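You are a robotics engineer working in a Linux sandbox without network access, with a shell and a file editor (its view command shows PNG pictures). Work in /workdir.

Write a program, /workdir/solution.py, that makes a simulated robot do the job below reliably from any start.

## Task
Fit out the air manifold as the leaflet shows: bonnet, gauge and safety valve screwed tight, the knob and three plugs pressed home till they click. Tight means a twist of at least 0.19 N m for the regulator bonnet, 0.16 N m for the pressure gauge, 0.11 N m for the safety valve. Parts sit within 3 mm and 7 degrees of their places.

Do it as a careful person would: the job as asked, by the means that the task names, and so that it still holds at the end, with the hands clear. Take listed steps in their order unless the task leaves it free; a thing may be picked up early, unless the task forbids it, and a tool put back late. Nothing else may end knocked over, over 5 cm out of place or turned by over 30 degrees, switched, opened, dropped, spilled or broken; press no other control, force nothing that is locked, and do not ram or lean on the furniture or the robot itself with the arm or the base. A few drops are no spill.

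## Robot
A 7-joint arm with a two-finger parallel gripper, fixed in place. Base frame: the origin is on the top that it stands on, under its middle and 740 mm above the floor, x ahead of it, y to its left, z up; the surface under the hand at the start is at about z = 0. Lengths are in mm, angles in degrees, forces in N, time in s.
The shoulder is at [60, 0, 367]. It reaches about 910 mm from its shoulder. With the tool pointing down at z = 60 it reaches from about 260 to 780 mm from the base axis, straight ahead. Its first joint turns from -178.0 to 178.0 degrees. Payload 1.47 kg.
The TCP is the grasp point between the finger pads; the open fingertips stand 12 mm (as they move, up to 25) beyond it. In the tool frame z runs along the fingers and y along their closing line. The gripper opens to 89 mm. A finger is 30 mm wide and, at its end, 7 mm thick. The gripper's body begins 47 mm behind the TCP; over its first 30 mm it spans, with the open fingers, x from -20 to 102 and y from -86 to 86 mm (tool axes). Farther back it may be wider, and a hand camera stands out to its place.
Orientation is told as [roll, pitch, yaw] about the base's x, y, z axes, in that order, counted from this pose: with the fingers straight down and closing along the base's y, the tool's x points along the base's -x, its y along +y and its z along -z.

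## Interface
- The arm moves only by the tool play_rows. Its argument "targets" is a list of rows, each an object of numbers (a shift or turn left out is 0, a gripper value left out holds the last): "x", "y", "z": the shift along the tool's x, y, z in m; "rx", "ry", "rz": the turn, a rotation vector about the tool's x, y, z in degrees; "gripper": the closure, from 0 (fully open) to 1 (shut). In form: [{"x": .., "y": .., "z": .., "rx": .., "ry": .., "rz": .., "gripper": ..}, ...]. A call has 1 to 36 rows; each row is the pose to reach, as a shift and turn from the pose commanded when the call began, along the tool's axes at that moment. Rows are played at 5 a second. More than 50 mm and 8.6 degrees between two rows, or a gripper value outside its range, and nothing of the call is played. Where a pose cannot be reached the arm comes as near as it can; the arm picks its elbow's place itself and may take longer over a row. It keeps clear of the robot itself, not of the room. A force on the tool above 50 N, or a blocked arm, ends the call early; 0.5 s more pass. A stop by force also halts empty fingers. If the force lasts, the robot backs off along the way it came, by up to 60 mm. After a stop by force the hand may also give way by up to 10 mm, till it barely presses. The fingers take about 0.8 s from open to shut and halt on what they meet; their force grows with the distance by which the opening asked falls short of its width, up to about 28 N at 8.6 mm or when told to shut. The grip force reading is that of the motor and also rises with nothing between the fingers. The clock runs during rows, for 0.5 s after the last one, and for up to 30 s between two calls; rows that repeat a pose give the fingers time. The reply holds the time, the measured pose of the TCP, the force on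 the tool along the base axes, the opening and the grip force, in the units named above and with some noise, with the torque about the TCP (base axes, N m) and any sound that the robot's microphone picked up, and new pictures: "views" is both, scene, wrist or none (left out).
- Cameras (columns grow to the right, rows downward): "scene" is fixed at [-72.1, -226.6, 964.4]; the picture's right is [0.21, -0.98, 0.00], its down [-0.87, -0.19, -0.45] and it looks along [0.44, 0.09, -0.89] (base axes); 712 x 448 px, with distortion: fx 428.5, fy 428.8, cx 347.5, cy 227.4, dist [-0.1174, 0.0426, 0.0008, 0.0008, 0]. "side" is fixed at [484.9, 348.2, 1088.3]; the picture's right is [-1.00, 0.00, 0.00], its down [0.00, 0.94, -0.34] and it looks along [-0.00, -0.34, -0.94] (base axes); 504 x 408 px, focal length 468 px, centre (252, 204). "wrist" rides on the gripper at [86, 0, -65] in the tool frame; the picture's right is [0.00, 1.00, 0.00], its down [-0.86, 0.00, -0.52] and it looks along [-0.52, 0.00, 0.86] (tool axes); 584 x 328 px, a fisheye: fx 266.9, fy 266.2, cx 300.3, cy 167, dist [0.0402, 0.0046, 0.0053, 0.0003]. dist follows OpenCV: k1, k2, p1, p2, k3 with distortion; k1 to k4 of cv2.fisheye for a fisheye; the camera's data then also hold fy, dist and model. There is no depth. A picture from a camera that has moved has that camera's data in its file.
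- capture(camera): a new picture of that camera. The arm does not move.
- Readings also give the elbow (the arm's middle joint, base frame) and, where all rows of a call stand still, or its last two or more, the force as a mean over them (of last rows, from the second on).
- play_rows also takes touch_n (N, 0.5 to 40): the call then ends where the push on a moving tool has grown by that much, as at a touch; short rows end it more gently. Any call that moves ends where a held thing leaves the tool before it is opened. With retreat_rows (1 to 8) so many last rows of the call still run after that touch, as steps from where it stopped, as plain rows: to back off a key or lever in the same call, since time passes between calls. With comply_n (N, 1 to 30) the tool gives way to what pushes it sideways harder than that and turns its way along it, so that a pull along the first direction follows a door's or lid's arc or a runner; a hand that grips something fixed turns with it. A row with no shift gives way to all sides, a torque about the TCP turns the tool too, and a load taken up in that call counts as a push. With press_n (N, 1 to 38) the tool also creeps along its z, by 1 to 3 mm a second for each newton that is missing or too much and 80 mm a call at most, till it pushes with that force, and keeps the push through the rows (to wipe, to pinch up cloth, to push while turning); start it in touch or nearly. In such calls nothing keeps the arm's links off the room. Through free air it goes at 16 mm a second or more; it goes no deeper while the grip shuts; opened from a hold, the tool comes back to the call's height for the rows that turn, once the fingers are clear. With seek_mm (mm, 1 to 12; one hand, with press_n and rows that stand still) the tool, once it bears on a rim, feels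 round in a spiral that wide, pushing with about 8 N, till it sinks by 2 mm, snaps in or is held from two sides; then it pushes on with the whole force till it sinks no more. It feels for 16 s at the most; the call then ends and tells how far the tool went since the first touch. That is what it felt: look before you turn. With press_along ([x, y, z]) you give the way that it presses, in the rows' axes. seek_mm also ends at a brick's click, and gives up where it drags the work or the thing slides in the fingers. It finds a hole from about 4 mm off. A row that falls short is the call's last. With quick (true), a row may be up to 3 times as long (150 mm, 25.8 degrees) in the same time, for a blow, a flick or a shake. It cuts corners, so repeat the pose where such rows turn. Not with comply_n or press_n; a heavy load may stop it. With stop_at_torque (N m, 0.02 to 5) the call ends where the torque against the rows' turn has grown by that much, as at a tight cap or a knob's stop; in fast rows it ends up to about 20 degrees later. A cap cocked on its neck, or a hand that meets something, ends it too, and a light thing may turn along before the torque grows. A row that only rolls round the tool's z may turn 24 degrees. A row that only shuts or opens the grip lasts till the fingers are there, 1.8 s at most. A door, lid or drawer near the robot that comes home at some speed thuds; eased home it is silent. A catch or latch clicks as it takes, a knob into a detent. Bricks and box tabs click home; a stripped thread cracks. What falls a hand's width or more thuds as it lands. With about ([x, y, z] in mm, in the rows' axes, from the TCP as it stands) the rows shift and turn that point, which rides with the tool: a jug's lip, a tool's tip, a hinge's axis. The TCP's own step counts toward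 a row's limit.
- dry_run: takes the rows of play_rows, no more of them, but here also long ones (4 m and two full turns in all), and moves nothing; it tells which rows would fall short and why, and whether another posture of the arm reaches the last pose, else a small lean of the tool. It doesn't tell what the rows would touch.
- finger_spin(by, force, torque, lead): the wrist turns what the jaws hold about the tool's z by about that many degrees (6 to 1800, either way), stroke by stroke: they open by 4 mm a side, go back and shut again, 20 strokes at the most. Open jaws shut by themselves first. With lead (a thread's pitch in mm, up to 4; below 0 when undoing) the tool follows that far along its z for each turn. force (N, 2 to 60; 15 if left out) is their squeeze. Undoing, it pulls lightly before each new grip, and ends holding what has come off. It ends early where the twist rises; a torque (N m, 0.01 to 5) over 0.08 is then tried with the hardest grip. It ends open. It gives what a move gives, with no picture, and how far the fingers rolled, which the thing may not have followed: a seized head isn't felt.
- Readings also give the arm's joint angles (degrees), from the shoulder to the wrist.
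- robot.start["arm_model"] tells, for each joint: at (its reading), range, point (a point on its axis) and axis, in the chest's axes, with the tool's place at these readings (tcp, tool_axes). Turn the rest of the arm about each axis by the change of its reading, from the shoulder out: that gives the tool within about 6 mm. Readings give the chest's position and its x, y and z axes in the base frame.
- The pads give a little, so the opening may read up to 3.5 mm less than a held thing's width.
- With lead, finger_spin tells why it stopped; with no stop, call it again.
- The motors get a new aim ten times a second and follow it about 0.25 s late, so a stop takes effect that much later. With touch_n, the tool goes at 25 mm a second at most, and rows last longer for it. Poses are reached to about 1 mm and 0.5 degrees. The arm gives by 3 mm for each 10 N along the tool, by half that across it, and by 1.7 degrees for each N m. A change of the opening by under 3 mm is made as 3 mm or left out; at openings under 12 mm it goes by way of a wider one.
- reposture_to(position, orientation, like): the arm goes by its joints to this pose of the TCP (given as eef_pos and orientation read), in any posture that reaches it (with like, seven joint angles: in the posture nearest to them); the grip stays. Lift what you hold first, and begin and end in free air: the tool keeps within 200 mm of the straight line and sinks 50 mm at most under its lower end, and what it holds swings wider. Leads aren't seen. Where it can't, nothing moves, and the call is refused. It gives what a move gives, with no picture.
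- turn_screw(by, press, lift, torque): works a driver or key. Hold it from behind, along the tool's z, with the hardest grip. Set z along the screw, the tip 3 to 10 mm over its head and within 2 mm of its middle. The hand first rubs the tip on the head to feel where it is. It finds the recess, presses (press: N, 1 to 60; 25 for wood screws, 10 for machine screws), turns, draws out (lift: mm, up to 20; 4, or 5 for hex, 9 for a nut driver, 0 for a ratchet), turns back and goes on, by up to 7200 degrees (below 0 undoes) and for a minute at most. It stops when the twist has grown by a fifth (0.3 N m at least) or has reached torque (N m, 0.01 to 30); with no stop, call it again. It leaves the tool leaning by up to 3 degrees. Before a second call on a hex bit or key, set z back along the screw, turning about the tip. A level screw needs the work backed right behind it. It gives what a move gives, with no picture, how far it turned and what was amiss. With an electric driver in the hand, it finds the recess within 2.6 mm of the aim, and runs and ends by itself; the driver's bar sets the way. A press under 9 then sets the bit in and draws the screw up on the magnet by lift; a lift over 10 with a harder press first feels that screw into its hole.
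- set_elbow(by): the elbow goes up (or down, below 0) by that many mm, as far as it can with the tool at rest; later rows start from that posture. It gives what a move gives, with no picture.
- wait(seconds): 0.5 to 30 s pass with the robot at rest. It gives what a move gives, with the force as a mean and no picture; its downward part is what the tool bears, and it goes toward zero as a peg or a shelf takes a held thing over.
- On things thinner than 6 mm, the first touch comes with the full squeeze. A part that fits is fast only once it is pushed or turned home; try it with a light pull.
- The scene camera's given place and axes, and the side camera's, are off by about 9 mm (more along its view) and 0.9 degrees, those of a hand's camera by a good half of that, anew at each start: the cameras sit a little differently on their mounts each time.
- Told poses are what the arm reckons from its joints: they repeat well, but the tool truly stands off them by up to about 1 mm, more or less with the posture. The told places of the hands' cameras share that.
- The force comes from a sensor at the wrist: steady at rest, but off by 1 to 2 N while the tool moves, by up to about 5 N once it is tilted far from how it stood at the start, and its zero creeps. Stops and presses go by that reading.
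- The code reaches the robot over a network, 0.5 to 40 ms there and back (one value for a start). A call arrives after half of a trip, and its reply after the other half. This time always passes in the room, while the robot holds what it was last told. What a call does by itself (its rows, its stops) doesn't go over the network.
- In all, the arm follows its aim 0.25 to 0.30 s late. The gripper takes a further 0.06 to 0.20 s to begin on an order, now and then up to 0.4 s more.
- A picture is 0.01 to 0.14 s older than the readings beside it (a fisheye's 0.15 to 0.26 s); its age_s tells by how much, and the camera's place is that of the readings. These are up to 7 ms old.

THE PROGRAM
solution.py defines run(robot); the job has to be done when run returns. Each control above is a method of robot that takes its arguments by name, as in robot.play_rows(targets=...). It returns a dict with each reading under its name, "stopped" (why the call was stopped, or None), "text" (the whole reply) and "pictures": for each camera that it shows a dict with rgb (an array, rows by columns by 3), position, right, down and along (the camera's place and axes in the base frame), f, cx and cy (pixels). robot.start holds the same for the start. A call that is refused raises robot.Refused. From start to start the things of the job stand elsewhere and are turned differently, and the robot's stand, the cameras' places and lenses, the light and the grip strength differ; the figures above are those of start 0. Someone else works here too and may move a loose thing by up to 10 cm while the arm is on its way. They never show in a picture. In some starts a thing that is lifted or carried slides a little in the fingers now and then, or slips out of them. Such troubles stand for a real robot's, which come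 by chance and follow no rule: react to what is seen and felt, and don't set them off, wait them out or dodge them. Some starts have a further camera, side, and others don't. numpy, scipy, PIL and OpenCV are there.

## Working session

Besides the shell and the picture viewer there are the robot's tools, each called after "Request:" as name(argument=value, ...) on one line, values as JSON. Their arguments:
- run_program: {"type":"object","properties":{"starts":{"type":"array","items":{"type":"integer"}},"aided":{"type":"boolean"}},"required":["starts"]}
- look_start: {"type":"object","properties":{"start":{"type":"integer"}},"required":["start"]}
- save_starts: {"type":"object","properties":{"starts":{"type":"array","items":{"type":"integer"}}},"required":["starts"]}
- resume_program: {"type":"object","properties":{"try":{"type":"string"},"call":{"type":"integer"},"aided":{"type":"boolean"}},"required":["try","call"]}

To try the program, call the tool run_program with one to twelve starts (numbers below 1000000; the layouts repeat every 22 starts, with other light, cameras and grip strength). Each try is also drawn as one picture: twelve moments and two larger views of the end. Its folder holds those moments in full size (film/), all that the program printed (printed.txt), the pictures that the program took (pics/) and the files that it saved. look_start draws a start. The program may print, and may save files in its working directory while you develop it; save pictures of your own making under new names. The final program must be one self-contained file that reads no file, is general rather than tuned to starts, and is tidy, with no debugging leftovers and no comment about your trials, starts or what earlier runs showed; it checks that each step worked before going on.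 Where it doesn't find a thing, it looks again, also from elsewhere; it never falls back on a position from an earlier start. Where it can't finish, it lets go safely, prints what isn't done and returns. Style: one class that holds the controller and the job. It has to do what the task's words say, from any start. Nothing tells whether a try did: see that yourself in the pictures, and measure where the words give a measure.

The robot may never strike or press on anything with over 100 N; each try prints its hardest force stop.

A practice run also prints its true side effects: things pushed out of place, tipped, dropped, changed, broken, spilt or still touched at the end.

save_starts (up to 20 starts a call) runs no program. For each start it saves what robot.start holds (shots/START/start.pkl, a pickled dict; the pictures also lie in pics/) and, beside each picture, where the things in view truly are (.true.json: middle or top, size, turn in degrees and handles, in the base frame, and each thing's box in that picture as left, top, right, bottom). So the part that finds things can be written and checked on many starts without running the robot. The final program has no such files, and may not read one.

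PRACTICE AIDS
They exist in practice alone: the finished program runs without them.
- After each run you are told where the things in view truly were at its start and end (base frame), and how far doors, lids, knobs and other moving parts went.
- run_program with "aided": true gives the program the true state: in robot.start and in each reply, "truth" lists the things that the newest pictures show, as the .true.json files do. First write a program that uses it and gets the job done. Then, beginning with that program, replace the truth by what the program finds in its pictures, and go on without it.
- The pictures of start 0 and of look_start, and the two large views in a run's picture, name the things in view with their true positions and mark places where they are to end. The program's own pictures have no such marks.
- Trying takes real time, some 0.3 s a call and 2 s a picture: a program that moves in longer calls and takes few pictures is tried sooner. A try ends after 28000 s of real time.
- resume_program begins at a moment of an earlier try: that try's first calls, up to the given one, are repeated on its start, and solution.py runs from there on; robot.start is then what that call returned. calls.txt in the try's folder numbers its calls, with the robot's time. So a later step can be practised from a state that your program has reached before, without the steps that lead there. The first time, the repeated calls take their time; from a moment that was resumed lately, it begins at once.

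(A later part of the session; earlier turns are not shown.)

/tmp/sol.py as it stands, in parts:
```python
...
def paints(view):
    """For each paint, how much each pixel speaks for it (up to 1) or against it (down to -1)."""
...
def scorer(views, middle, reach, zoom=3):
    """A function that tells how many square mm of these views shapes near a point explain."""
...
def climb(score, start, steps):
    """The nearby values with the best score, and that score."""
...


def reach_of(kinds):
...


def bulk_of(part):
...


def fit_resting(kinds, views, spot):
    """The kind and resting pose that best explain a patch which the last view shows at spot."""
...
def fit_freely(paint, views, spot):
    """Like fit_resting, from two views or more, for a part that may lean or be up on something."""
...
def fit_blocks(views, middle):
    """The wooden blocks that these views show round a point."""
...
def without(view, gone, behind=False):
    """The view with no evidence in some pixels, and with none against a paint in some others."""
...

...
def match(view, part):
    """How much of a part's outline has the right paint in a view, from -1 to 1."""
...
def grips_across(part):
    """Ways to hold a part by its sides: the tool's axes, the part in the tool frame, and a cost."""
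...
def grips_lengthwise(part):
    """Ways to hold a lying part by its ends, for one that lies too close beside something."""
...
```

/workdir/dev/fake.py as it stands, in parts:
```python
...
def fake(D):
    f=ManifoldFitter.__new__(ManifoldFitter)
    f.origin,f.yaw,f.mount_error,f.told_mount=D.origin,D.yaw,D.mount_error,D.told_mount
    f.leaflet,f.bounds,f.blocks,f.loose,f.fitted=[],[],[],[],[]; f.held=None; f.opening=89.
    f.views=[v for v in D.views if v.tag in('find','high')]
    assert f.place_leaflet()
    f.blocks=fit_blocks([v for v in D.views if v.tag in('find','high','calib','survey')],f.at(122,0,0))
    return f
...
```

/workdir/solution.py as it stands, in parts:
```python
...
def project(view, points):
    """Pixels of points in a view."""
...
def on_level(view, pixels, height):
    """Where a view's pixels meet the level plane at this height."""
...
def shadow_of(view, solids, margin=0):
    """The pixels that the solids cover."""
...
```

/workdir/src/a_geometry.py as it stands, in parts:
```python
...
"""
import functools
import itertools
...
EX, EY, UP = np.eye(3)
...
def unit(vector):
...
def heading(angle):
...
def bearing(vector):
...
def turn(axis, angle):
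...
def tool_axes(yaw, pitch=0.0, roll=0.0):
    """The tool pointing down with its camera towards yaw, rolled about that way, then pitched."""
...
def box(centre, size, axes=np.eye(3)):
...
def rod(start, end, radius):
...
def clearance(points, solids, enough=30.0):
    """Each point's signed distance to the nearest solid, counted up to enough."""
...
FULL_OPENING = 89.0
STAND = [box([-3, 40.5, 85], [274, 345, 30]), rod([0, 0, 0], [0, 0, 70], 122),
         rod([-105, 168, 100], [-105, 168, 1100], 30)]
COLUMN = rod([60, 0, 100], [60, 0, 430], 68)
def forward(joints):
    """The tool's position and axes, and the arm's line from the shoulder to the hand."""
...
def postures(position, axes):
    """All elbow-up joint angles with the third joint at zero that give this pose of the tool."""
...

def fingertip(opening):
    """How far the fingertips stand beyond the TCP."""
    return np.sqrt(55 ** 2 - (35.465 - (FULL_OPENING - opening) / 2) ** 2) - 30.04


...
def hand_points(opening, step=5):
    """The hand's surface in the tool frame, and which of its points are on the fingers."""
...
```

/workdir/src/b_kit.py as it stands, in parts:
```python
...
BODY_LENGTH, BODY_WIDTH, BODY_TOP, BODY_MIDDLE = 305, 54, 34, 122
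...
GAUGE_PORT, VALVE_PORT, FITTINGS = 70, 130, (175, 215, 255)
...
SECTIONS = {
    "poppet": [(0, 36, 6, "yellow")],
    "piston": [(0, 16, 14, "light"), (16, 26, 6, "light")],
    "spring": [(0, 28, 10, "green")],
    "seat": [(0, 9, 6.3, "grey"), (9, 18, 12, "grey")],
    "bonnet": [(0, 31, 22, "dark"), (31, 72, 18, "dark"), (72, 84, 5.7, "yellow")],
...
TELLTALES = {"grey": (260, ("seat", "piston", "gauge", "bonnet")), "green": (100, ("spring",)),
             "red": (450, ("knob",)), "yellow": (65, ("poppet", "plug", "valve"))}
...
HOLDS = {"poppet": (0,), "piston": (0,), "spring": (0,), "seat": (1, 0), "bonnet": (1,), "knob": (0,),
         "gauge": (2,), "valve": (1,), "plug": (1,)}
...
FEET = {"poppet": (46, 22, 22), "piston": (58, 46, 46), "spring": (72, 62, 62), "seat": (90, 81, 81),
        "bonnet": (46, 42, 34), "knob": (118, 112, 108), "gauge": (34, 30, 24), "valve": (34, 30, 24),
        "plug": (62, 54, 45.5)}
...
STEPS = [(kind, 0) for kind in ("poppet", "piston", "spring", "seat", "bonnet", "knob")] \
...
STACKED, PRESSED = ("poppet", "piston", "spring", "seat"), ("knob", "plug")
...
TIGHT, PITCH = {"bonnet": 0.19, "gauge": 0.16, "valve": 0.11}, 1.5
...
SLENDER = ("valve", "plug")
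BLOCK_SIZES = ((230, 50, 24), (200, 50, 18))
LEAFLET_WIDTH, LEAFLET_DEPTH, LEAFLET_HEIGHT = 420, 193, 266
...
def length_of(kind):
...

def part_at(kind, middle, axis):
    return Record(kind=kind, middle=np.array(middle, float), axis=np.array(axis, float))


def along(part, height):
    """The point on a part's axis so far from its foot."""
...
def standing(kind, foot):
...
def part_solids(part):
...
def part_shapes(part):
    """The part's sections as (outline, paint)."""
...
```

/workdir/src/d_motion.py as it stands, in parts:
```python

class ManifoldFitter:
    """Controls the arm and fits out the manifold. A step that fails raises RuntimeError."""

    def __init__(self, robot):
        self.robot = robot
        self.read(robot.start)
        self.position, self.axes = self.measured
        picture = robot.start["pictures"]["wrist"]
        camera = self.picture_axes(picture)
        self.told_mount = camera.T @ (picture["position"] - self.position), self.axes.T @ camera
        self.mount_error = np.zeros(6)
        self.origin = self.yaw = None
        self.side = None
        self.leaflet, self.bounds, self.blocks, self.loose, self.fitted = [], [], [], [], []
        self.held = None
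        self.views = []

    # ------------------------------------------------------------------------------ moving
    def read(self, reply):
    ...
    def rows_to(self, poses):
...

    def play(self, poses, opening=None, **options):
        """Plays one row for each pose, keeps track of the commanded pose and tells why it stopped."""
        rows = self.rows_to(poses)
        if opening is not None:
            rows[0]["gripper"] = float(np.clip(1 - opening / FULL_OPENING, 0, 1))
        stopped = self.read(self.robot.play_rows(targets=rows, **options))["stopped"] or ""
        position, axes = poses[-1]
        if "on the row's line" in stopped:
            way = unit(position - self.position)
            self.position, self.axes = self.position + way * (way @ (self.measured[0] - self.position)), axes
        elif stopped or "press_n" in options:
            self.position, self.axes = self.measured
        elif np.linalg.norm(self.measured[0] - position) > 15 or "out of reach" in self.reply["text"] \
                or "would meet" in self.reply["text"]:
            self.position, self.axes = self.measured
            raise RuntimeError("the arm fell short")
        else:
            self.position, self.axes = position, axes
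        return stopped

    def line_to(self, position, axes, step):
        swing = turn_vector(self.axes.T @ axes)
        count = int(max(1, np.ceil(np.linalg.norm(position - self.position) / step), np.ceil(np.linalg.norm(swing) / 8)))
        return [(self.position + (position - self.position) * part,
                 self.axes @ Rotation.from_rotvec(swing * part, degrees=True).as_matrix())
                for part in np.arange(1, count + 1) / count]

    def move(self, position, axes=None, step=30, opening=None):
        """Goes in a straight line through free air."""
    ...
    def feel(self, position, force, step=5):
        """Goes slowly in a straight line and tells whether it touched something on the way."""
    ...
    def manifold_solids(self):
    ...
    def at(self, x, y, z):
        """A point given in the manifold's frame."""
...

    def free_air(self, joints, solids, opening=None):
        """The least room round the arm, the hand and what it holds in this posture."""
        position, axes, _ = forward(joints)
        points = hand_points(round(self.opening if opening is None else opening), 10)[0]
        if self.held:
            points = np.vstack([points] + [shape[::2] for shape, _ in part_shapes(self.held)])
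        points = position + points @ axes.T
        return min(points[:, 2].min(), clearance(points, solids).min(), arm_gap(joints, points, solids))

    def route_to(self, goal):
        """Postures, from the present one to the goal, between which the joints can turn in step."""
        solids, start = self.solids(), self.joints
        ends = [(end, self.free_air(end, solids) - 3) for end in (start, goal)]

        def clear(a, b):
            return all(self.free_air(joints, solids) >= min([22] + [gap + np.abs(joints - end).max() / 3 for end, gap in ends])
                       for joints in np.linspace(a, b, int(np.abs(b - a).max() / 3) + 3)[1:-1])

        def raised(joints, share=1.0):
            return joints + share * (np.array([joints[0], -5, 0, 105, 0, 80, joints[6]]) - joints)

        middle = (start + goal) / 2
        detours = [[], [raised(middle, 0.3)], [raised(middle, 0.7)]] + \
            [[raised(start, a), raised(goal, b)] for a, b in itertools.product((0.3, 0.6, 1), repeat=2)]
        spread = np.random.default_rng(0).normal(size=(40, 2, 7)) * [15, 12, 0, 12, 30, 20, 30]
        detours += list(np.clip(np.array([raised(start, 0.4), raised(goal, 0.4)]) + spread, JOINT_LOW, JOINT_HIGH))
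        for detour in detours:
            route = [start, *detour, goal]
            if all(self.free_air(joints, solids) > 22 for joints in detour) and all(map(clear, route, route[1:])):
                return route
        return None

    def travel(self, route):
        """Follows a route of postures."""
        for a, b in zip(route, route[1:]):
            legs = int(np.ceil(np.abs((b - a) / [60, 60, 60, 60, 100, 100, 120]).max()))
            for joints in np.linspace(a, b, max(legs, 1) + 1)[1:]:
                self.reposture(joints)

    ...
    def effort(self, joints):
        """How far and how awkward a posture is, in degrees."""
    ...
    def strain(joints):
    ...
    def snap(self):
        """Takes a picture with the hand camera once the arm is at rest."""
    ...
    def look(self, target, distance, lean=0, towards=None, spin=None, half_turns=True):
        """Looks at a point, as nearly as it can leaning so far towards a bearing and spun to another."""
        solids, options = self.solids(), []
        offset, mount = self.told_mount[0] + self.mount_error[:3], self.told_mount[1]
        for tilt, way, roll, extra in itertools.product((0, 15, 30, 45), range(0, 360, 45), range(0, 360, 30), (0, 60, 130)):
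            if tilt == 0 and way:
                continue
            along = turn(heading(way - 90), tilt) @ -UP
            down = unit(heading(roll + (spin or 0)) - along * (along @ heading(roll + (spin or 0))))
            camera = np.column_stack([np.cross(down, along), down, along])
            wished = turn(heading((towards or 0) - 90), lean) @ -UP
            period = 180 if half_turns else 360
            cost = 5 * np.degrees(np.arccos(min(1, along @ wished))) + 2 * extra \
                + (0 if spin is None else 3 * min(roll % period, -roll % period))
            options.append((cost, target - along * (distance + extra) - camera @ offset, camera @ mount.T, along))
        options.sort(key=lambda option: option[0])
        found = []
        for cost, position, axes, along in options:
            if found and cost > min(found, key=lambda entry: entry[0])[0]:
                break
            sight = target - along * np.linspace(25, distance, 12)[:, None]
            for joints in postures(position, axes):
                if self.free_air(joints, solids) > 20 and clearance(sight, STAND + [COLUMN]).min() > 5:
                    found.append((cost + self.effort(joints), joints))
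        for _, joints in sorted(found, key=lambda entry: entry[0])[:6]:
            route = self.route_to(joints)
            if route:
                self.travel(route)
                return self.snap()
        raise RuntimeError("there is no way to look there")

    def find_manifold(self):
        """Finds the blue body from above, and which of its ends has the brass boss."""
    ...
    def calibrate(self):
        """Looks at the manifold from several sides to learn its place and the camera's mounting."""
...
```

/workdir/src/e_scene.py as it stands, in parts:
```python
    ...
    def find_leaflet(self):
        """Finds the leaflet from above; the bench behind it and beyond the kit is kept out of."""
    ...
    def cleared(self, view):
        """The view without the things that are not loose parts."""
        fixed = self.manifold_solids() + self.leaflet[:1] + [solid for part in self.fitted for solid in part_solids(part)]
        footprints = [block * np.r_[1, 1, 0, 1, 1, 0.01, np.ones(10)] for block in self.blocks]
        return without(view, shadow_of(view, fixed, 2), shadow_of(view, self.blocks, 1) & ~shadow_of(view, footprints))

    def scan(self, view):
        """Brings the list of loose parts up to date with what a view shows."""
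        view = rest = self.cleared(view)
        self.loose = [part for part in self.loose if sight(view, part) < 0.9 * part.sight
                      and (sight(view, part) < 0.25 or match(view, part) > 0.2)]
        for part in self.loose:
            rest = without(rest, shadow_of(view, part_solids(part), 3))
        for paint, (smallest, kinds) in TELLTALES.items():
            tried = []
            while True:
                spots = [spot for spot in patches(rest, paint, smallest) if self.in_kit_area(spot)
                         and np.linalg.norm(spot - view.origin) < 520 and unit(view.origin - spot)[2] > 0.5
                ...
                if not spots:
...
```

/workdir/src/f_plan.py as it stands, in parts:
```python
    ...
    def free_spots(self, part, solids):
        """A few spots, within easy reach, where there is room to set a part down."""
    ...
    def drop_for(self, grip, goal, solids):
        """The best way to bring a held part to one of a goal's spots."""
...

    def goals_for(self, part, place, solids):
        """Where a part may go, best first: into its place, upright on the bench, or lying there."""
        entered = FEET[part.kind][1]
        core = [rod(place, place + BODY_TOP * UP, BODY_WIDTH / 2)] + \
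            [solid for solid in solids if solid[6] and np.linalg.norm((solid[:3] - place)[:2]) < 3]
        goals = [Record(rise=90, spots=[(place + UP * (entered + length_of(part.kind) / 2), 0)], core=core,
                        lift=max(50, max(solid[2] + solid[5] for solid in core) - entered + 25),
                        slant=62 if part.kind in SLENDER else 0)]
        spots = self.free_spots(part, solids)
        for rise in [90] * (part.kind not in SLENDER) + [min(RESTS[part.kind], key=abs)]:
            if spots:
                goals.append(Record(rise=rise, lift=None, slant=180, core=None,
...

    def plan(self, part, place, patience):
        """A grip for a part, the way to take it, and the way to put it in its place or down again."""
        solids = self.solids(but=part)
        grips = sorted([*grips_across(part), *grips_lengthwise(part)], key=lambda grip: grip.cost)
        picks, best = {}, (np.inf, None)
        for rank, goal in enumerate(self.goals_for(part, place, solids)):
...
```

```bash
cd /workdir && python3 - <<'E'
s=open('src/d_motion.py').read()
s=s.replace('''        self.held = None
        self.views = []
''','''        self.hold = self.way_out = None
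        self.views, self.bad_grips = [], []
''')
s=s.replace('''        if self.held:
            points = np.vstack([points] + [shape[::2] for shape, _ in part_shapes(self.held)])''','''        if self.hold:
            points = np.vstack([points] + [shape[::2] for shape, _ in part_shapes(self.hold.held)])''')
s=s.replace("def free_air(self, joints, solids, opening=None):","def free_air(self, joints, solids):").replace("hand_points(round(self.opening if opening is None else opening), 10)","hand_points(round(self.opening), 10)")
old=s[s.index("    def route_to"):s.index("    def travel")]
new='''    def route_to(self, goal):
        """Postures, from the present one to the goal, between which the joints can turn in step."""
        solids, start = self.solids(), self.joints
        ends = [(end, self.free_air(end, solids) - 3) for end in (start, goal)]

        @functools.lru_cache(maxsize=None)
        def clear(a, b):
            line = np.linspace(a, b, int(np.abs(np.subtract(b, a)).max() / 2.5) + 3)[1:]
            return all(self.free_air(joints, solids) >= min([22] + [gap + np.abs(joints - end).max() / 3 for end, gap in ends])
                       for joints in itertools.chain(line[::5], line))

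        def escapes(joints):
            position, axes, _ = forward(joints)
            lifted = [other for way in (UP, -axes[:, 2]) for length in (60, 150)
                      for other in postures(position + way * length, axes) if np.abs(other - joints).max() < 60]
            hubs = [np.array([joints[0], lean, 0, bend, 0, 180 - lean - bend, joints[6]]) for lean, bend in ((-5, 105), (-35, 120))]
            return [[]] + [[other] for other in lifted] + [[joints + share * (hub - joints)] for hub in hubs for share in (0.3, 0.6, 1)] \\
                + [[other, hub] for other in lifted[:1] + lifted[-1:] for hub in hubs]

        routes = [[start, *out, *back[::-1], goal] for out, back in itertools.product(escapes(start), escapes(goal))]
        for route in sorted(routes, key=lambda route: (np.abs(np.diff(route, axis=0))[:, :6].max(1) + 15).sum()):
            legs = [(tuple(a), tuple(b)) for a, b in zip(route, route[1:])]
            if all(clear(*leg) for leg in [legs[0], legs[-1], *legs]):
                return route
        return None

'''
s=s.replace(old,new)
s=s.replace('''            sight = target - along * np.linspace(25, distance, 12)[:, None]
''','''            sight = target - along * np.linspace(40, distance, 12)[:, None]
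''').replace("clearance(sight, STAND + [COLUMN]).min() > 5","clearance(sight, screens).min() > 5").replace('''        solids, options = self.solids(), []
''','''        solids, options = self.solids(), []
        screens = STAND + [COLUMN] + self.leaflet + [solid for part in self.fitted for solid in part_solids(part)]
''')
old=s[s.index("    def play("):s.index("    def line_to")]
new='''    def play(self, poses, opening=None, **options):
        """Plays one row for each pose and tells why it stopped."""
        rows = self.rows_to(poses)
        if opening is not None:
            rows[0]["gripper"] = closure(opening)
        return self.send(rows, *poses[-1], **options)

    def send(self, rows, position, axes, **options):
        """Plays rows that end at this pose, keeps track of the commanded pose and tells why it stopped."""
        stopped = self.read(self.robot.play_rows(targets=rows, **options))["stopped"] or ""
        if "on the row's line" in stopped:
            way = unit(position - self.position)
            self.position, self.axes = self.position + way * (way @ (self.measured[0] - self.position)), axes
        elif stopped:
            self.position, self.axes = self.measured
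        elif np.linalg.norm(self.measured[0] - position) > 15 or "out of reach" in self.reply["text"] \\
                or "would meet" in self.reply["text"]:
            self.position, self.axes = self.measured
            raise RuntimeError("the arm fell short")
        else:
            self.position, self.axes = position, axes
        return stopped

'''
s=s.replace(old,new)
open('src/d_motion.py','w').write(s)
s=open('src/a_geometry.py').read()
s=s.replace('''def fingertip(opening):''','''def closure(opening):
    return float(np.clip(1 - opening / FULL_OPENING, 0, 1))


def fingertip(opening):''')
open('src/a_geometry.py','w').write(s)

s=open('src/f_plan.py').read()
old=s[s.index("    def goals_for"):s.index("        for rise in [90] *")]
new='''    def goals_for(self, part, place, solids):
        """Where a part may go, best first: into its place if one is given, upright on the bench, or lying there."""
        goals, spots = [], self.free_spots(part, solids)
        if place is not None:
            entered = FEET[part.kind][1]
            core = [rod(place, place + BODY_TOP * UP, BODY_WIDTH / 2)] + \\
                [solid for solid in solids if solid[6] and np.linalg.norm((solid[:3] - place)[:2]) < 3]
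            goals.append(Record(rise=90, spots=[(place + UP * (entered + length_of(part.kind) / 2), 0)], core=core,
                                lift=max(50, max(solid[2] + solid[5] for solid in core) - entered + 25),
                                slant=62 if part.kind in SLENDER else 0))
'''
s=s.replace(old,new)
s=s.replace('''        grips = sorted([*grips_across(part), *grips_lengthwise(part)], key=lambda grip: grip.cost)
''','''        grips = [*grips_across(part), *grips_lengthwise(part)]
        for grip, (middle, axes) in itertools.product(grips, self.bad_grips):
            grip.cost += 50 * (np.linalg.norm(part.middle - middle) < 10 and np.trace(axes.T @ grip.axes) > 2.92)
        grips.sort(key=lambda grip: grip.cost)
''')
s+='''
    def upright_postures(self, position, opening, solids):
        """The hand pointing down at a position, turned in steps: (joints, room round the hand)."""
        options = [joints for yaw in (0, 120, 240) for joints in postures(position, tool_axes(yaw))]
        if not options:
            raise RuntimeError("the manifold is out of reach")
        arm, points = min(options, key=lambda joints: self.strain(np.r_[joints[:6], 0]))[:6], hand_points(round(opening))[0]
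        turned = [np.r_[arm, last] for last in range(-165, 166, 5)]
        return [(joints, clearance(position + points @ forward(joints)[1].T, solids, 15).min()) for joints in turned]
'''
open('src/f_plan.py','w').write(s)

s=open('src/e_scene.py').read()
old=s[s.index("        fixed = self.manifold_solids()"):s.index("    def scan")]
new='''        body, *rest = self.manifold_solids()
        ports = [rod(self.at(x, 0, 30), self.at(x, 0, BODY_TOP), 8) for x in (GAUGE_PORT, VALVE_PORT)]
        top = box(self.at(BODY_MIDDLE, 0, BODY_TOP), [BODY_LENGTH - 8, BODY_WIDTH - 8, 0.1], turn(UP, self.yaw))
        on_top = shadow_of(view, [top]) & (cv2.dilate(view.paints["blue"], np.ones((3, 3))) < 0)
        fixed = rest + ports + self.leaflet[:1] + [solid for part in self.fitted for solid in part_solids(part)]
        footprints = [block * np.r_[1, 1, 0, 1, 1, 0.01, np.ones(10)] for block in self.blocks]
        return without(view, shadow_of(view, fixed, 2) | shadow_of(view, [body], 2) & ~on_top,
                       shadow_of(view, self.blocks, 1) & ~shadow_of(view, footprints))

'''
s=s.replace(old,new)
s+='''
    def look_over(self, spots, distance, done=lambda: False):
        """Looks at one spot after another, where it can, till it is done; returns the views."""
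        views = []
        for spot in spots:
            if done():
                break
            with contextlib.suppress(Unreachable):
                views.append(self.look(spot, distance, spin=self.yaw + 90))
                if self.blocks:
                    self.scan(views[-1])
        return views

    def survey(self):
        """Looks over the whole kit to find the blocks and the loose parts."""
        self.blocks, before = [], self.views[-11:] if not self.loose else []
        spots = [(380, 120), (90, 120), (-200, 120), (-200, -120), (90, -120), (330, -120)]
        views = self.look_over([self.at(x, self.side * y, 0) for x, y in spots], 330)
        self.blocks = fit_blocks(before + views, self.at(BODY_MIDDLE, 0, 0))
        for view in before[::2] + views:
            self.scan(view)

    def search(self, kind, count, near):
        """Looks again, closer and from elsewhere, till so many parts of a kind are known; returns them."""
        def found():
            return [part for part in self.loose if part.kind == kind]

        alike = [part.middle for part in self.loose if paint_of(part.kind) == paint_of(kind) and part.sight < 0.75]
        spots = [self.at(x, self.side * y, 0) for x in range(-330, 500, 160) for y in (-170, 0, 190)]
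        self.look_over(alike, 230, lambda: len(found()) >= count)
        self.look_over(sorted([near] + spots, key=lambda spot: np.linalg.norm(spot - near)), 300, lambda: len(found()) >= count)
        return found()

    def part_near(self, guess):
        """The loose part that has taken the place of a guess, if there is one."""
        parts = [part for part in self.loose if paint_of(part.kind) == paint_of(guess.kind)
                 and np.linalg.norm(part.middle - guess.middle) < 30]
        return min(parts, key=lambda part: np.linalg.norm(part.middle - guess.middle), default=None)

    def alone(self, view, part):
        """The view with evidence for no other part than this one."""
        others = [solid for other in self.loose if other is not part for solid in part_solids(other)]
        return without(self.cleared(view), shadow_of(view, others))

    def inspect(self, guess):
        """Looks at a part from two sides; returns it with its kind and pose fixed, or None if it is gone."""
        views, part = [], guess
        nearer = self.yaw + 180 * ((self.position - guess.middle) @ heading(self.yaw) < 0)
        for towards in (nearer, nearer + 180):
            part.sight = 0
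            views.append(self.look(part.middle, 210, 27, towards))
            self.scan(views[-1])
            part = self.part_near(part) or part
        if all(other is not part for other in self.loose) and part is guess:
            return None
        views, paint = [self.alone(view, part) for view in views], paint_of(part.kind)
        spot = on_level(views[-1], project(views[-1], bulk_of(part)), 15)
        at_rest, free = fit_resting(TELLTALES[paint][1], views, spot), fit_freely(paint, views, spot)
        best = free if free.score > 1.2 * at_rest.score else at_rest
        if best.axis[2] > 0.985:
            best.axis = UP
        best.sight, best.views = 1.0, views
        self.loose = [other for other in self.loose if other is not part and np.linalg.norm(other.middle - best.middle) > 10]
        if best.match > 0.3:
            self.loose.append(best)
            return best
        return None

    def find(self, kind, near):
        """A loose part of this kind, looked at closely."""
        for _ in range(5):
            guesses = self.search(kind, 1, near)
            if not guesses:
                break
            guess = min(guesses, key=lambda part: np.linalg.norm(part.middle - near) - 500 * min(part.match, 0.6)
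                        + 300 * sum(np.linalg.norm(part.middle - middle) < 10 for middle, _ in self.bad_grips))
            part, near = self.inspect(guess), guess.middle
            if part and part.kind == kind:
                return part
        raise RuntimeError(f"the {kind} was not found")
'''
open('src/e_scene.py','w').write(s)
s=open('src/b_kit.py').read()
s=s.replace('''def part_at(''','''def paint_of(kind):
    return next(paint for paint, (_, kinds) in TELLTALES.items() if kind in kinds)


def part_at(''')
open('src/b_kit.py','w').write(s)
s=open('src/a_geometry.py').read()
s=s.replace("import functools","import contextlib\nimport functools")
open('src/a_geometry.py','w').write(s)
s=open('src/e_scene.py').read().replace("suppress(Unreachable)","suppress(LookupError)")
open('src/e_scene.py','w').write(s)
E
cat > src/g_hands.py <<'E'

    # ------------------------------------------------------------------------------ handling

    def arrive(self, joints, opening=None):
        """Travels to the posture from which the hand goes down."""
        route = self.route_to(joints)
        if not route:
            raise RuntimeError("there is no way there")
        self.travel(route)
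        if opening is not None:
            self.grip(opening)
        self.way_out = self.position

    def leave(self):
        """Goes back to where the hand came down from."""
        if self.way_out is not None:
            self.move(self.way_out, step=10)
        self.way_out = None

    def sink(self, position, force=3, step=1.5):
        """Goes gently towards a position till it bears on something; tells whether it does."""
        for _ in range(8):
            start = self.position
            if self.feel(position, force, step):
                if np.linalg.norm(self.position - start) < 1.5:
                    return True
            elif np.linalg.norm(self.position - position) < 0.1:
                break
        return False

    def last_look(self, part):
        """The shift and turn that a picture from just above adds to a part's pose."""
        view = self.alone(self.snap(), part)
        if match(view, part) < -0.3:
            raise RuntimeError(f"the {part.kind} is no longer there")
        fits = []
        for views in ([view], part.views + [view]):
            score = scorer(views, part.middle, reach_of([part.kind]))
            fits.append(climb(lambda v: score(part_shapes(part_at(part.kind, part.middle + [*v[:2], 0], turn(UP, v[2]) @ part.axis))),
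                              np.zeros(3), [1, 1, 3])[0])
        if np.linalg.norm(fits[0][:2]) > 5 and match(view, part) < 0.7 * part.match:
            raise RuntimeError(f"the {part.kind} has moved")
        return np.r_[fits[1][:2], 0], turn(UP, fits[1][2] * (abs(part.axis[2]) < 0.9))

    def take(self, part, grip, pick):
        """Picks up a loose part."""
        self.bad_grips.append((part.middle, grip.axes))
        self.arrive(pick.joints, pick.opening)
        shift, swing = self.last_look(part)
        position = part.middle + shift + swing @ (pick.position - part.middle)
        self.move(position + pick.way * 0.9, swing @ pick.axes)
        if self.feel(position + pick.way * 0.15, 6) or self.feel(position, 4, 2):
            if np.linalg.norm(self.position - position) > 3:
                raise RuntimeError(f"the fingers met something beside the {part.kind}")
            self.move(self.position + 0.7 * UP)
        self.grip(0)
        if not (5 if grip.slant is None else grip.width - 2.5) < self.opening < grip.width + 2:
            raise RuntimeError(f"the fingers closed on {self.opening} mm, which is not the {part.kind}")
        self.loose = [other for other in self.loose if other is not part]
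        self.hold, self.way_out = grip, self.position + pick.way
        self.leave()
        self.check_hold()
        self.bad_grips.pop()

    def check_hold(self):
        if self.opening < 5:
            kind, self.hold = self.hold.held.kind, None
            raise RuntimeError(f"the {kind} has slipped out")

    def let_go(self, drop):
        self.grip(drop.opening)
        self.hold = None
        self.leave()

    def put_down(self, drop):
        """Sets the held part down on the bench."""
        self.arrive(drop.joints)
        self.check_hold()
        if not self.feel(drop.position + 8 * unit(drop.way), 4):
            self.sink(drop.position - 4 * UP)
        if self.position[2] - drop.position[2] > 15:
            raise RuntimeError("something is in the way on the bench")
        self.let_go(drop)
        drop.part.sight, drop.part.match = 0.5, 1.0
        self.loose.append(drop.part)

    def put_in(self, drop):
        """Feels the held part into its place and lets go."""
        kind = drop.part.kind
        depth = FEET[kind][0] - FEET[kind][1]
        self.arrive(drop.joints)
        self.check_hold()
        self.feel(drop.position + (depth + 6) * UP, 3, 4)
        offsets, heights = [5 * heading(self.yaw)] * (kind in ("gauge", "valve")) + PROBES, []
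        for offset in offsets:
            if not self.probe(drop.position + offset, depth):
                raise RuntimeError(f"the {kind} finds nothing to rest on")
            heights.append(self.measured[0][2] - drop.position[2])
            if heights[-1] < max(heights) - 0.65 * depth or (depth > 5 and heights[-1] < 0.3 * depth):
                break
            if len(heights) > 7 and min(heights) < np.median(heights) - 0.45 * depth:
                self.probe(drop.position + offsets[np.argmin(heights)], depth)
                break
        else:
            raise RuntimeError(f"the {kind} does not go in")
        self.way_out = self.position + drop.way
        self.let_go(drop)

    def probe(self, position, depth):
        """Lifts the held part clear of its place and tries it at this position."""
        height = min(self.position[2] + depth, position[2] + depth + 10) + 2
        if self.position[2] > position[2] + depth + 4:
            height = self.position[2] + 2
        self.move(np.r_[self.position[:2], height], step=6)
        self.move(np.r_[position[:2], height])
        return self.sink(position - 5 * UP)

    # ------------------------------------------------------------------------------ fastening

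    def stand_over(self, part, tip, opening, lift):
        """Brings the upright hand over a fitted part; returns the tool's position with its tips at this height."""
        position = along(part, tip) + fingertip(opening) * UP
        options = self.upright_postures(position, opening, self.solids(but=part))
        joints = min(options, key=lambda option: self.effort(option[0]) - 40 * min(option[1], 8))[0]
        self.hover(position + lift * UP, joints, opening)
        return position

    def hover(self, position, like, opening):
        options = postures(position, forward(like)[1])
        if not options:
            raise RuntimeError("the manifold is out of reach")
        self.arrive(min(options, key=lambda joints: np.abs(joints - like).max()), opening)

    def touch_top(self, part, above=12, below=15):
        """Touches a fitted part with the shut fingertips; returns how far its top is above where it belongs."""
        position = self.stand_over(part, length_of(part.kind), 0, above + 25)
        if not self.feel(position + above * UP, 3, 4):
            self.sink(position - below * UP)
        return self.measured[0][2] - position[2]

    def press(self, part):
        """Presses a part home with the shut fingertips; tells whether it was heard to click."""
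        self.feel(self.position - 30 * UP, 36, 1)
        clicked = any(sound in self.reply["text"].partition("heard")[2] for sound in ("snap", "click"))
        self.move(along(part, length_of(part.kind) + 12 + fingertip(0)) * UP + self.position * [1, 1, 0], step=5)
        return clicked

    def twist(self, angle, step, **options):
        """Turns the hand clockwise, following the thread; returns how far it turned."""
        start, axes = self.position, self.axes
        angles = np.linspace(0, angle, int(np.ceil(abs(angle) / step)) + 1)[1:]
        rows = [{"rz": float(part), "z": float(PITCH * part / 360000)} for part in angles]
        before = self.joints[6]
        stopped = self.send(rows, start - PITCH * angle / 360 * UP, axes @ turn(UP, angle), **options)
        if stopped and "torque" not in stopped:
            raise RuntimeError(stopped)
        return self.joints[6] - before

    def torque(self):
        """The twist on the tool against a clockwise turn, as the mean of a few readings."""
        return np.mean([self.read(self.robot.wait(seconds=0.5))["ft_torque"][2] for _ in range(3)])

    def screw(self, part):
        """Screws a part in, stroke by stroke, till it is tight; returns the last twist."""
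        _, entered, home = FEET[part.kind]
        start, end, radius, _ = SECTIONS[part.kind][HOLDS[part.kind][0]]
        opening, wanted = 2 * radius + 10, 1.5 * TIGHT[part.kind]
        lowest = along(part, max(start + 4, end - 24)) + fingertip(2 * radius) * UP
        options = self.upright_postures(lowest, opening, self.solids(but=part))
        arc = max(([joints for joints, _ in run] for free, run in itertools.groupby(options, lambda option: option[1] > 3.5) if free),
                  key=len, default=[])
        if len(arc) < 6:
            raise RuntimeError(f"there is no room to turn the {part.kind}")
        first, span = forward(arc[0])[1], arc[-1][6] - arc[0][6]
        self.hover(lowest + (length_of(part.kind) - start + 20) * UP, arc[0], opening)
        expected, turned, stroke, twists = (entered - home) / PITCH * 360, 0, 0, [0]
        if self.feel(lowest + (entered - home) * UP, 5):
            raise RuntimeError(f"the fingers met something beside the {part.kind}")
        while turned < expected + 900:
            if stroke == 0:
                self.grip(0)
                if abs(self.opening - 2 * radius) > 3.5:
                    raise RuntimeError(f"the {part.kind} is not between the fingers")
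                zero = self.torque()
            if twists[-1] > 0.05:
                angle = self.twist(3, 3)
            elif turned < expected - 260:
                angle = self.twist(min(span - stroke, expected - 240 - turned), 20, stop_at_torque=0.09)
            else:
                angle = self.twist(min(span - stroke, 280), 8, stop_at_torque=0.06)
            turned, stroke = turned + angle, stroke + angle
            twists.append(self.torque() - zero)
            slipping = len(twists) > 12 and min(twists[-12:]) > 0.05 and max(twists[-6:]) < max(twists[-12:-6]) + 0.01
            if twists[-1] > wanted or slipping:
                break
            if span - stroke < 6:
                self.grip(opening)
                self.turn_back(stroke, lowest + max(0, entered - home - PITCH * turned / 360) * UP, first)
                stroke = 0
        self.grip(opening)
        self.leave()
        return max(twists[-6:])

    def turn_back(self, angle, position, axes):
        """Turns the open hand back by about this angle, to end at a pose."""
        angles = np.linspace(0, -angle, int(np.ceil(angle / 20)) + 1)[1:]
        self.send([{"rz": float(part)} for part in angles], self.position, self.axes @ turn(UP, -angle))
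        self.move(position, axes)
E
cat > src/h_job.py <<'E'

    # ------------------------------------------------------------------------------ the job

    def bring(self, kind, place, near):
        """Gets a part into its place, by way of the bench where it needs a new grip."""
        for count in range(1, 7):
            part = self.find(kind, near)
            grip, pick, drop = self.plan(part, place, 100 * count)
            self.take(part, grip, pick)
            if drop.final:
                return self.put_in(drop)
            self.put_down(drop)
            near = drop.part.middle
        raise RuntimeError(f"the {kind} could not be stood up")

    def clear_manifold(self):
        """Moves parts away that could not be taken once others are fitted beside them."""
        for guess in list(self.loose):
            x, y, _ = (guess.middle - self.origin) @ turn(UP, self.yaw)
            last = max(index for index, (kind, _) in enumerate(STEPS) if kind == guess.kind)
            if last and -90 < x < 330 and abs(y) < 90 and self.hemmed_in(guess, last):
                for _ in range(3):
                    try:
                        part = self.find(guess.kind, guess.middle)
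                        grip, pick, drop = self.plan(part, None, 100)
                        self.take(part, grip, pick)
                        self.put_down(drop)
                        break
                    except RuntimeError as trouble:
                        self.recover(trouble)

    def hemmed_in(self, part, index):
        """Whether a part could not go straight to its place after the steps before this one."""
        self.fitted = [standing(kind, self.at(x, 0, FEET[kind][2])) for kind, x in STEPS[:index]]
        try:
            return not self.plan(part, self.at(STEPS[index][1], 0, 0), 100)[2].final
        except RuntimeError:
            return True
        finally:
            self.fitted = []

    def recover(self, trouble):
        """Gets the hand free and empty after a step has failed."""
        print(f"Trying again: {trouble}.")
        if self.hold and self.opening < 5:
            self.hold = None
        if not self.hold and 0.5 < self.opening and self.reply["grip_force"] > 8:
            self.grip(self.opening + 9)
        self.leave()
        if self.hold:
            held = self.hold.held
            part, solids = part_at(held.kind, self.position + self.axes @ held.middle, self.axes @ held.axis), self.solids()
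            drops = (self.drop_for(self.hold, goal, solids) for goal in self.goals_for(part, None, solids))
            self.put_down(next(filter(None, drops)))

    def fit(self, kind, x):
        """Does one step of the leaflet and checks it."""
        place = self.at(x, 0, 0)
        part = standing(kind, place + FEET[kind][2] * UP)
        self.bring(kind, place, self.position)
        self.fitted.append(part)
        if kind in TIGHT:
            print(kind, "twist", self.screw(part))
        excess = self.touch_top(part)
        if kind in PRESSED:
            print(kind, "before", excess, "clicked", self.press(part))
            self.sink(along(part, length_of(kind) + fingertip(0) - 5) * UP + self.position * [1, 1, 0])
            excess = self.measured[0][2] - along(part, length_of(kind) + fingertip(0))[2]
        self.leave()
        print(kind, "excess", excess)

    def run(self):
        self.find_manifold()
        self.find_leaflet()
        self.calibrate()
        self.survey()
        self.clear_manifold()
        for kind, x in STEPS:
            for _ in range(3):
                try:
                    self.fit(kind, x)
                    break
                except RuntimeError as trouble:
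                    self.recover(trouble)
            else:
                return


def run(robot):
    ManifoldFitter(robot).run()
E
python3 - <<'E'
s=open('/workdir/src/b_kit.py').read()
s=s.replace('''BLOCK_SIZES =''','''# Where a part is tried round the middle of its place, nearest first.
PROBES = sorted((1.25 * (a * heading(0) + b * heading(60)) for a in range(-4, 5) for b in range(-4, 5) if abs(a + b) < 5),
                key=lambda offset: (np.linalg.norm(offset).round(1), bearing(offset) % 120, bearing(offset)))
BLOCK_SIZES =''')
open('/workdir/src/b_kit.py','w').write(s)
s=open('/workdir/src/d_motion.py').read()
s=s.replace('''        raise RuntimeError("there is no way to look there")''','''        raise NoWay("there is no way to look there")''')
s=s.replace('''
class ManifoldFitter:''','''

class NoWay(RuntimeError):
    """The arm has no safe way to do something; nothing has moved."""


class ManifoldFitter:''',1)
open('/workdir/src/d_motion.py','w').write(s)
s=open('/workdir/src/e_scene.py').read().replace("suppress(LookupError)","suppress(NoWay)")
open('/workdir/src/e_scene.py','w').write(s)
E
cat > dev/trace.py <<'E'

# ---- dev tracing
import pickle, builtins, traceback, time as _t
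LOG=open('log.txt','w'); np.set_printoptions(precision=1,suppress=True,linewidth=250)
def print(*a): builtins.print(*a,file=LOG,flush=True)
def _slim(v): return {k:x for k,x in vars(v).items() if k not in('tones','hidden','paints')}
def _fmt(x):
    if isinstance(x,Record):
        if hasattr(x,'kind'): return f"<{x.kind} {x.middle} ax{np.round(x.axis*100).astype(int)} m{getattr(x,'match',0):.2f}>"
        if hasattr(x,'slant'): return f"<grip sl{x.slant} w{x.width} c{x.cost:.0f} tipH{(np.array([0,0,fingertip(x.width)])-along(x.held,0))@x.held.axis:.0f}>"
        if hasattr(x,'way'): return f"<{'final' if getattr(x,'final',0) else 'at'} {x.position} q{x.joints.round().astype(int)} op{x.opening} c{x.cost:.0f}>"
        return '<rec>'
    if isinstance(x,(tuple,list)): return '('+' '.join(map(_fmt,x))+')'
    if isinstance(x,float): return f'{x:.2f}'
    if isinstance(x,np.ndarray) and x.ndim>1: return 'R'
    return str(x)
class Spy:
    def __init__(s,r): s.r=r; s.n=0; s.start=r.start; s.Refused=r.Refused; s.truth=r.start.get('truth'); s.t=0
    def __getattr__(s,k):
        def f(**a):
            try: o=getattr(s.r,k)(**a)
            except s.Refused as e: print('   REFUSED',k,e); raise
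            s.n+=1; s.t=o.get('time_s',s.t)
            if k=='capture': s.truth=o.get('truth')
            txt=o['text']; heard=[l for l in txt.split('\n') if 'heard' in l]
            if heard or (o.get('stopped') and 'as much as was asked' not in o['stopped']): print(f'   #{s.n} {k}',o.get('stopped'),heard,o.get('force'))
            return o
        return f
class Dev(ManifoldFitter):
    def true(s,kind,p):
        T=[t for t in s.robot.truth or [] if t['name'].endswith(kind)]
        if T: t=min(T,key=lambda t:np.linalg.norm(t['centre']-p)); return f"TRUE {t['centre']} d{p-t['centre']} tilt {t['tilt']}"
        return ''
    def inspect(s,g):
        p=super().inspect(g)
        if p: print('   ',s.true(p.kind,p.middle))
        return p
    def check_hold(s):
        super().check_hold()
        if s.robot.truth is not None:
            s.robot.capture(camera='wrist'); h=s.hold.held; print('    held w',s.opening,s.true(h.kind,s.measured[0]+s.measured[1]@h.middle),'expect tilt %.0f'%np.degrees(np.arccos(np.clip((s.measured[1]@h.axis)[2],-1,1))))
    def probe(s,p,d):
        r=super().probe(p,d); print('    probe',p[:2],'dz %.1f'%(s.measured[0][2]-p[2]),'F',s.reply['force'],r); return r
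def _wrap(name):
    g=getattr(Dev,name)
    def f(s,*a,**k):
        n=s.robot.n
        try: r=g(s,*a,**k)
        except Exception as e: print(f'#{n} t{s.robot.t:.0f} {name}{_fmt(a)} RAISED {e!r}'); raise
        print(f'#{n}-{s.robot.n} t{s.robot.t:.0f} {name}{_fmt(a) if name not in("take","put_in","put_down","last_look") else ""} -> {_fmt(r)}'); return r
    setattr(Dev,name,f)
for _n in 'find_manifold find_leaflet calibrate survey inspect plan last_look take put_down put_in touch_top press screw fit twist torque hemmed_in'.split(): _wrap(_n)
def run(robot):
    f=Dev(Spy(robot))
    try: f.run()
    except Exception: print(traceback.format_exc())
    finally:
        st={k:v for k,v in vars(f).items() if k in('origin','yaw','mount_error','told_mount','side','leaflet','bounds','blocks')}
        st['loose']=[{k:x for k,x in vars(p).items() if k!='views'} for p in f.loose]; st['views']=[_slim(v) for v in f.views]
        pickle.dump(st,open('state.pkl','wb'))
        LOG.close(); builtins.print(''.join([l for l in open('log.txt') if 'Trying' in l or 'Error' in l and 'RAISED' not in l or l.startswith(('Not','Done'))][-8:]),f'calls {f.robot.n} t {f.robot.t}')
E
cat > mk.sh <<'E'
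#!/bin/bash
cd /workdir; cat src/*.py $1 > solution.py; python3 -m pyflakes solution.py 2>/dev/null; python3 -c "import ast;ast.parse(open('solution.py').read())"
E
chmod +x mk.sh; ./mk.sh dev/trace.py; sed -i 's/f.held=None/f.hold=None; f.bad_grips=[]/' dev/fake.py; python3 -c "import solution"; rm -f log.txt
```

```text
(no output)
```

Request:
run_program(starts=[0], aided=true)

```text
start 0: the program ran to its end; ended at 429 s after 288 calls; force stops 0; side effects: none; picture: runs/017_start0/film.png
truly, at the start (base frame, mm): valve poppet middle [406.0, -177.0, 18.0], turned -11.0 degrees; nylon piston middle [567.0, 6.0, 13.0], turned -9.0 degrees; coil spring middle [568.0, 90.0, 14.0], turned -77.0 degrees; spring seat middle [720.0, -205.0, 9.0], turned -56.0 degrees; regulator bonnet middle [842.0, -142.0, 21.0], turned -124.0 degrees; regulator knob middle [431.0, -48.0, 10.0], turned -147.0 degrees; pressure gauge middle [644.0, -153.0, 21.0], turned -179.0 degrees; safety valve middle [306.0, -55.0, 11.0], turned 162.0 degrees; blanking plug middle [194.0, -32.0, 9.0], turned -152.0 degrees; blanking plug middle [64.0, -251.0, 9.0], turned 57.0 degrees; blanking plug middle [227.0, -300.0, 9.0], turned -51.0 degrees; drilled block middle [550.0, -230.0, 9.0], turned 180.0 degrees; plug block middle [270.0, -230.0, 12.0], turned 180.0 degrees; leaflet middle [368.0, -449.0, 133.0], turned 176.0 degrees
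truly, at the end (base frame, mm): nylon piston middle [525.0, -110.0, 59.0], turned -24.0 degrees; coil spring middle [525.0, -110.0, 76.0], turned -107.0 degrees; spring seat middle [525.0, -110.0, 90.0], turned -130.0 degrees; regulator bonnet middle [595.0, 120.0, 42.0], turned -106.0 degrees; regulator knob middle [475.0, 0.0, 10.0], turned -133.0 degrees; pressure gauge middle [644.0, -153.0, 21.0], turned -179.0 degrees; safety valve middle [419.0, 120.0, 12.0], turned 91.0 degrees; blanking plug middle [194.0, -32.0, 9.0], turned -152.0 degrees; blanking plug middle [64.0, -251.0, 9.0], turned 57.0 degrees; blanking plug middle [227.0, -300.0, 9.0], turned -51.0 degrees; drilled block middle [550.0, -230.0, 9.0], turned 180.0 degrees
Trying again: the fingers closed on 38.0 mm, which is not the bonnet.
Trying again: no grip fits the bonnet.
Trying again: no grip fits the bonnet.
 calls 288 t 429.3
```

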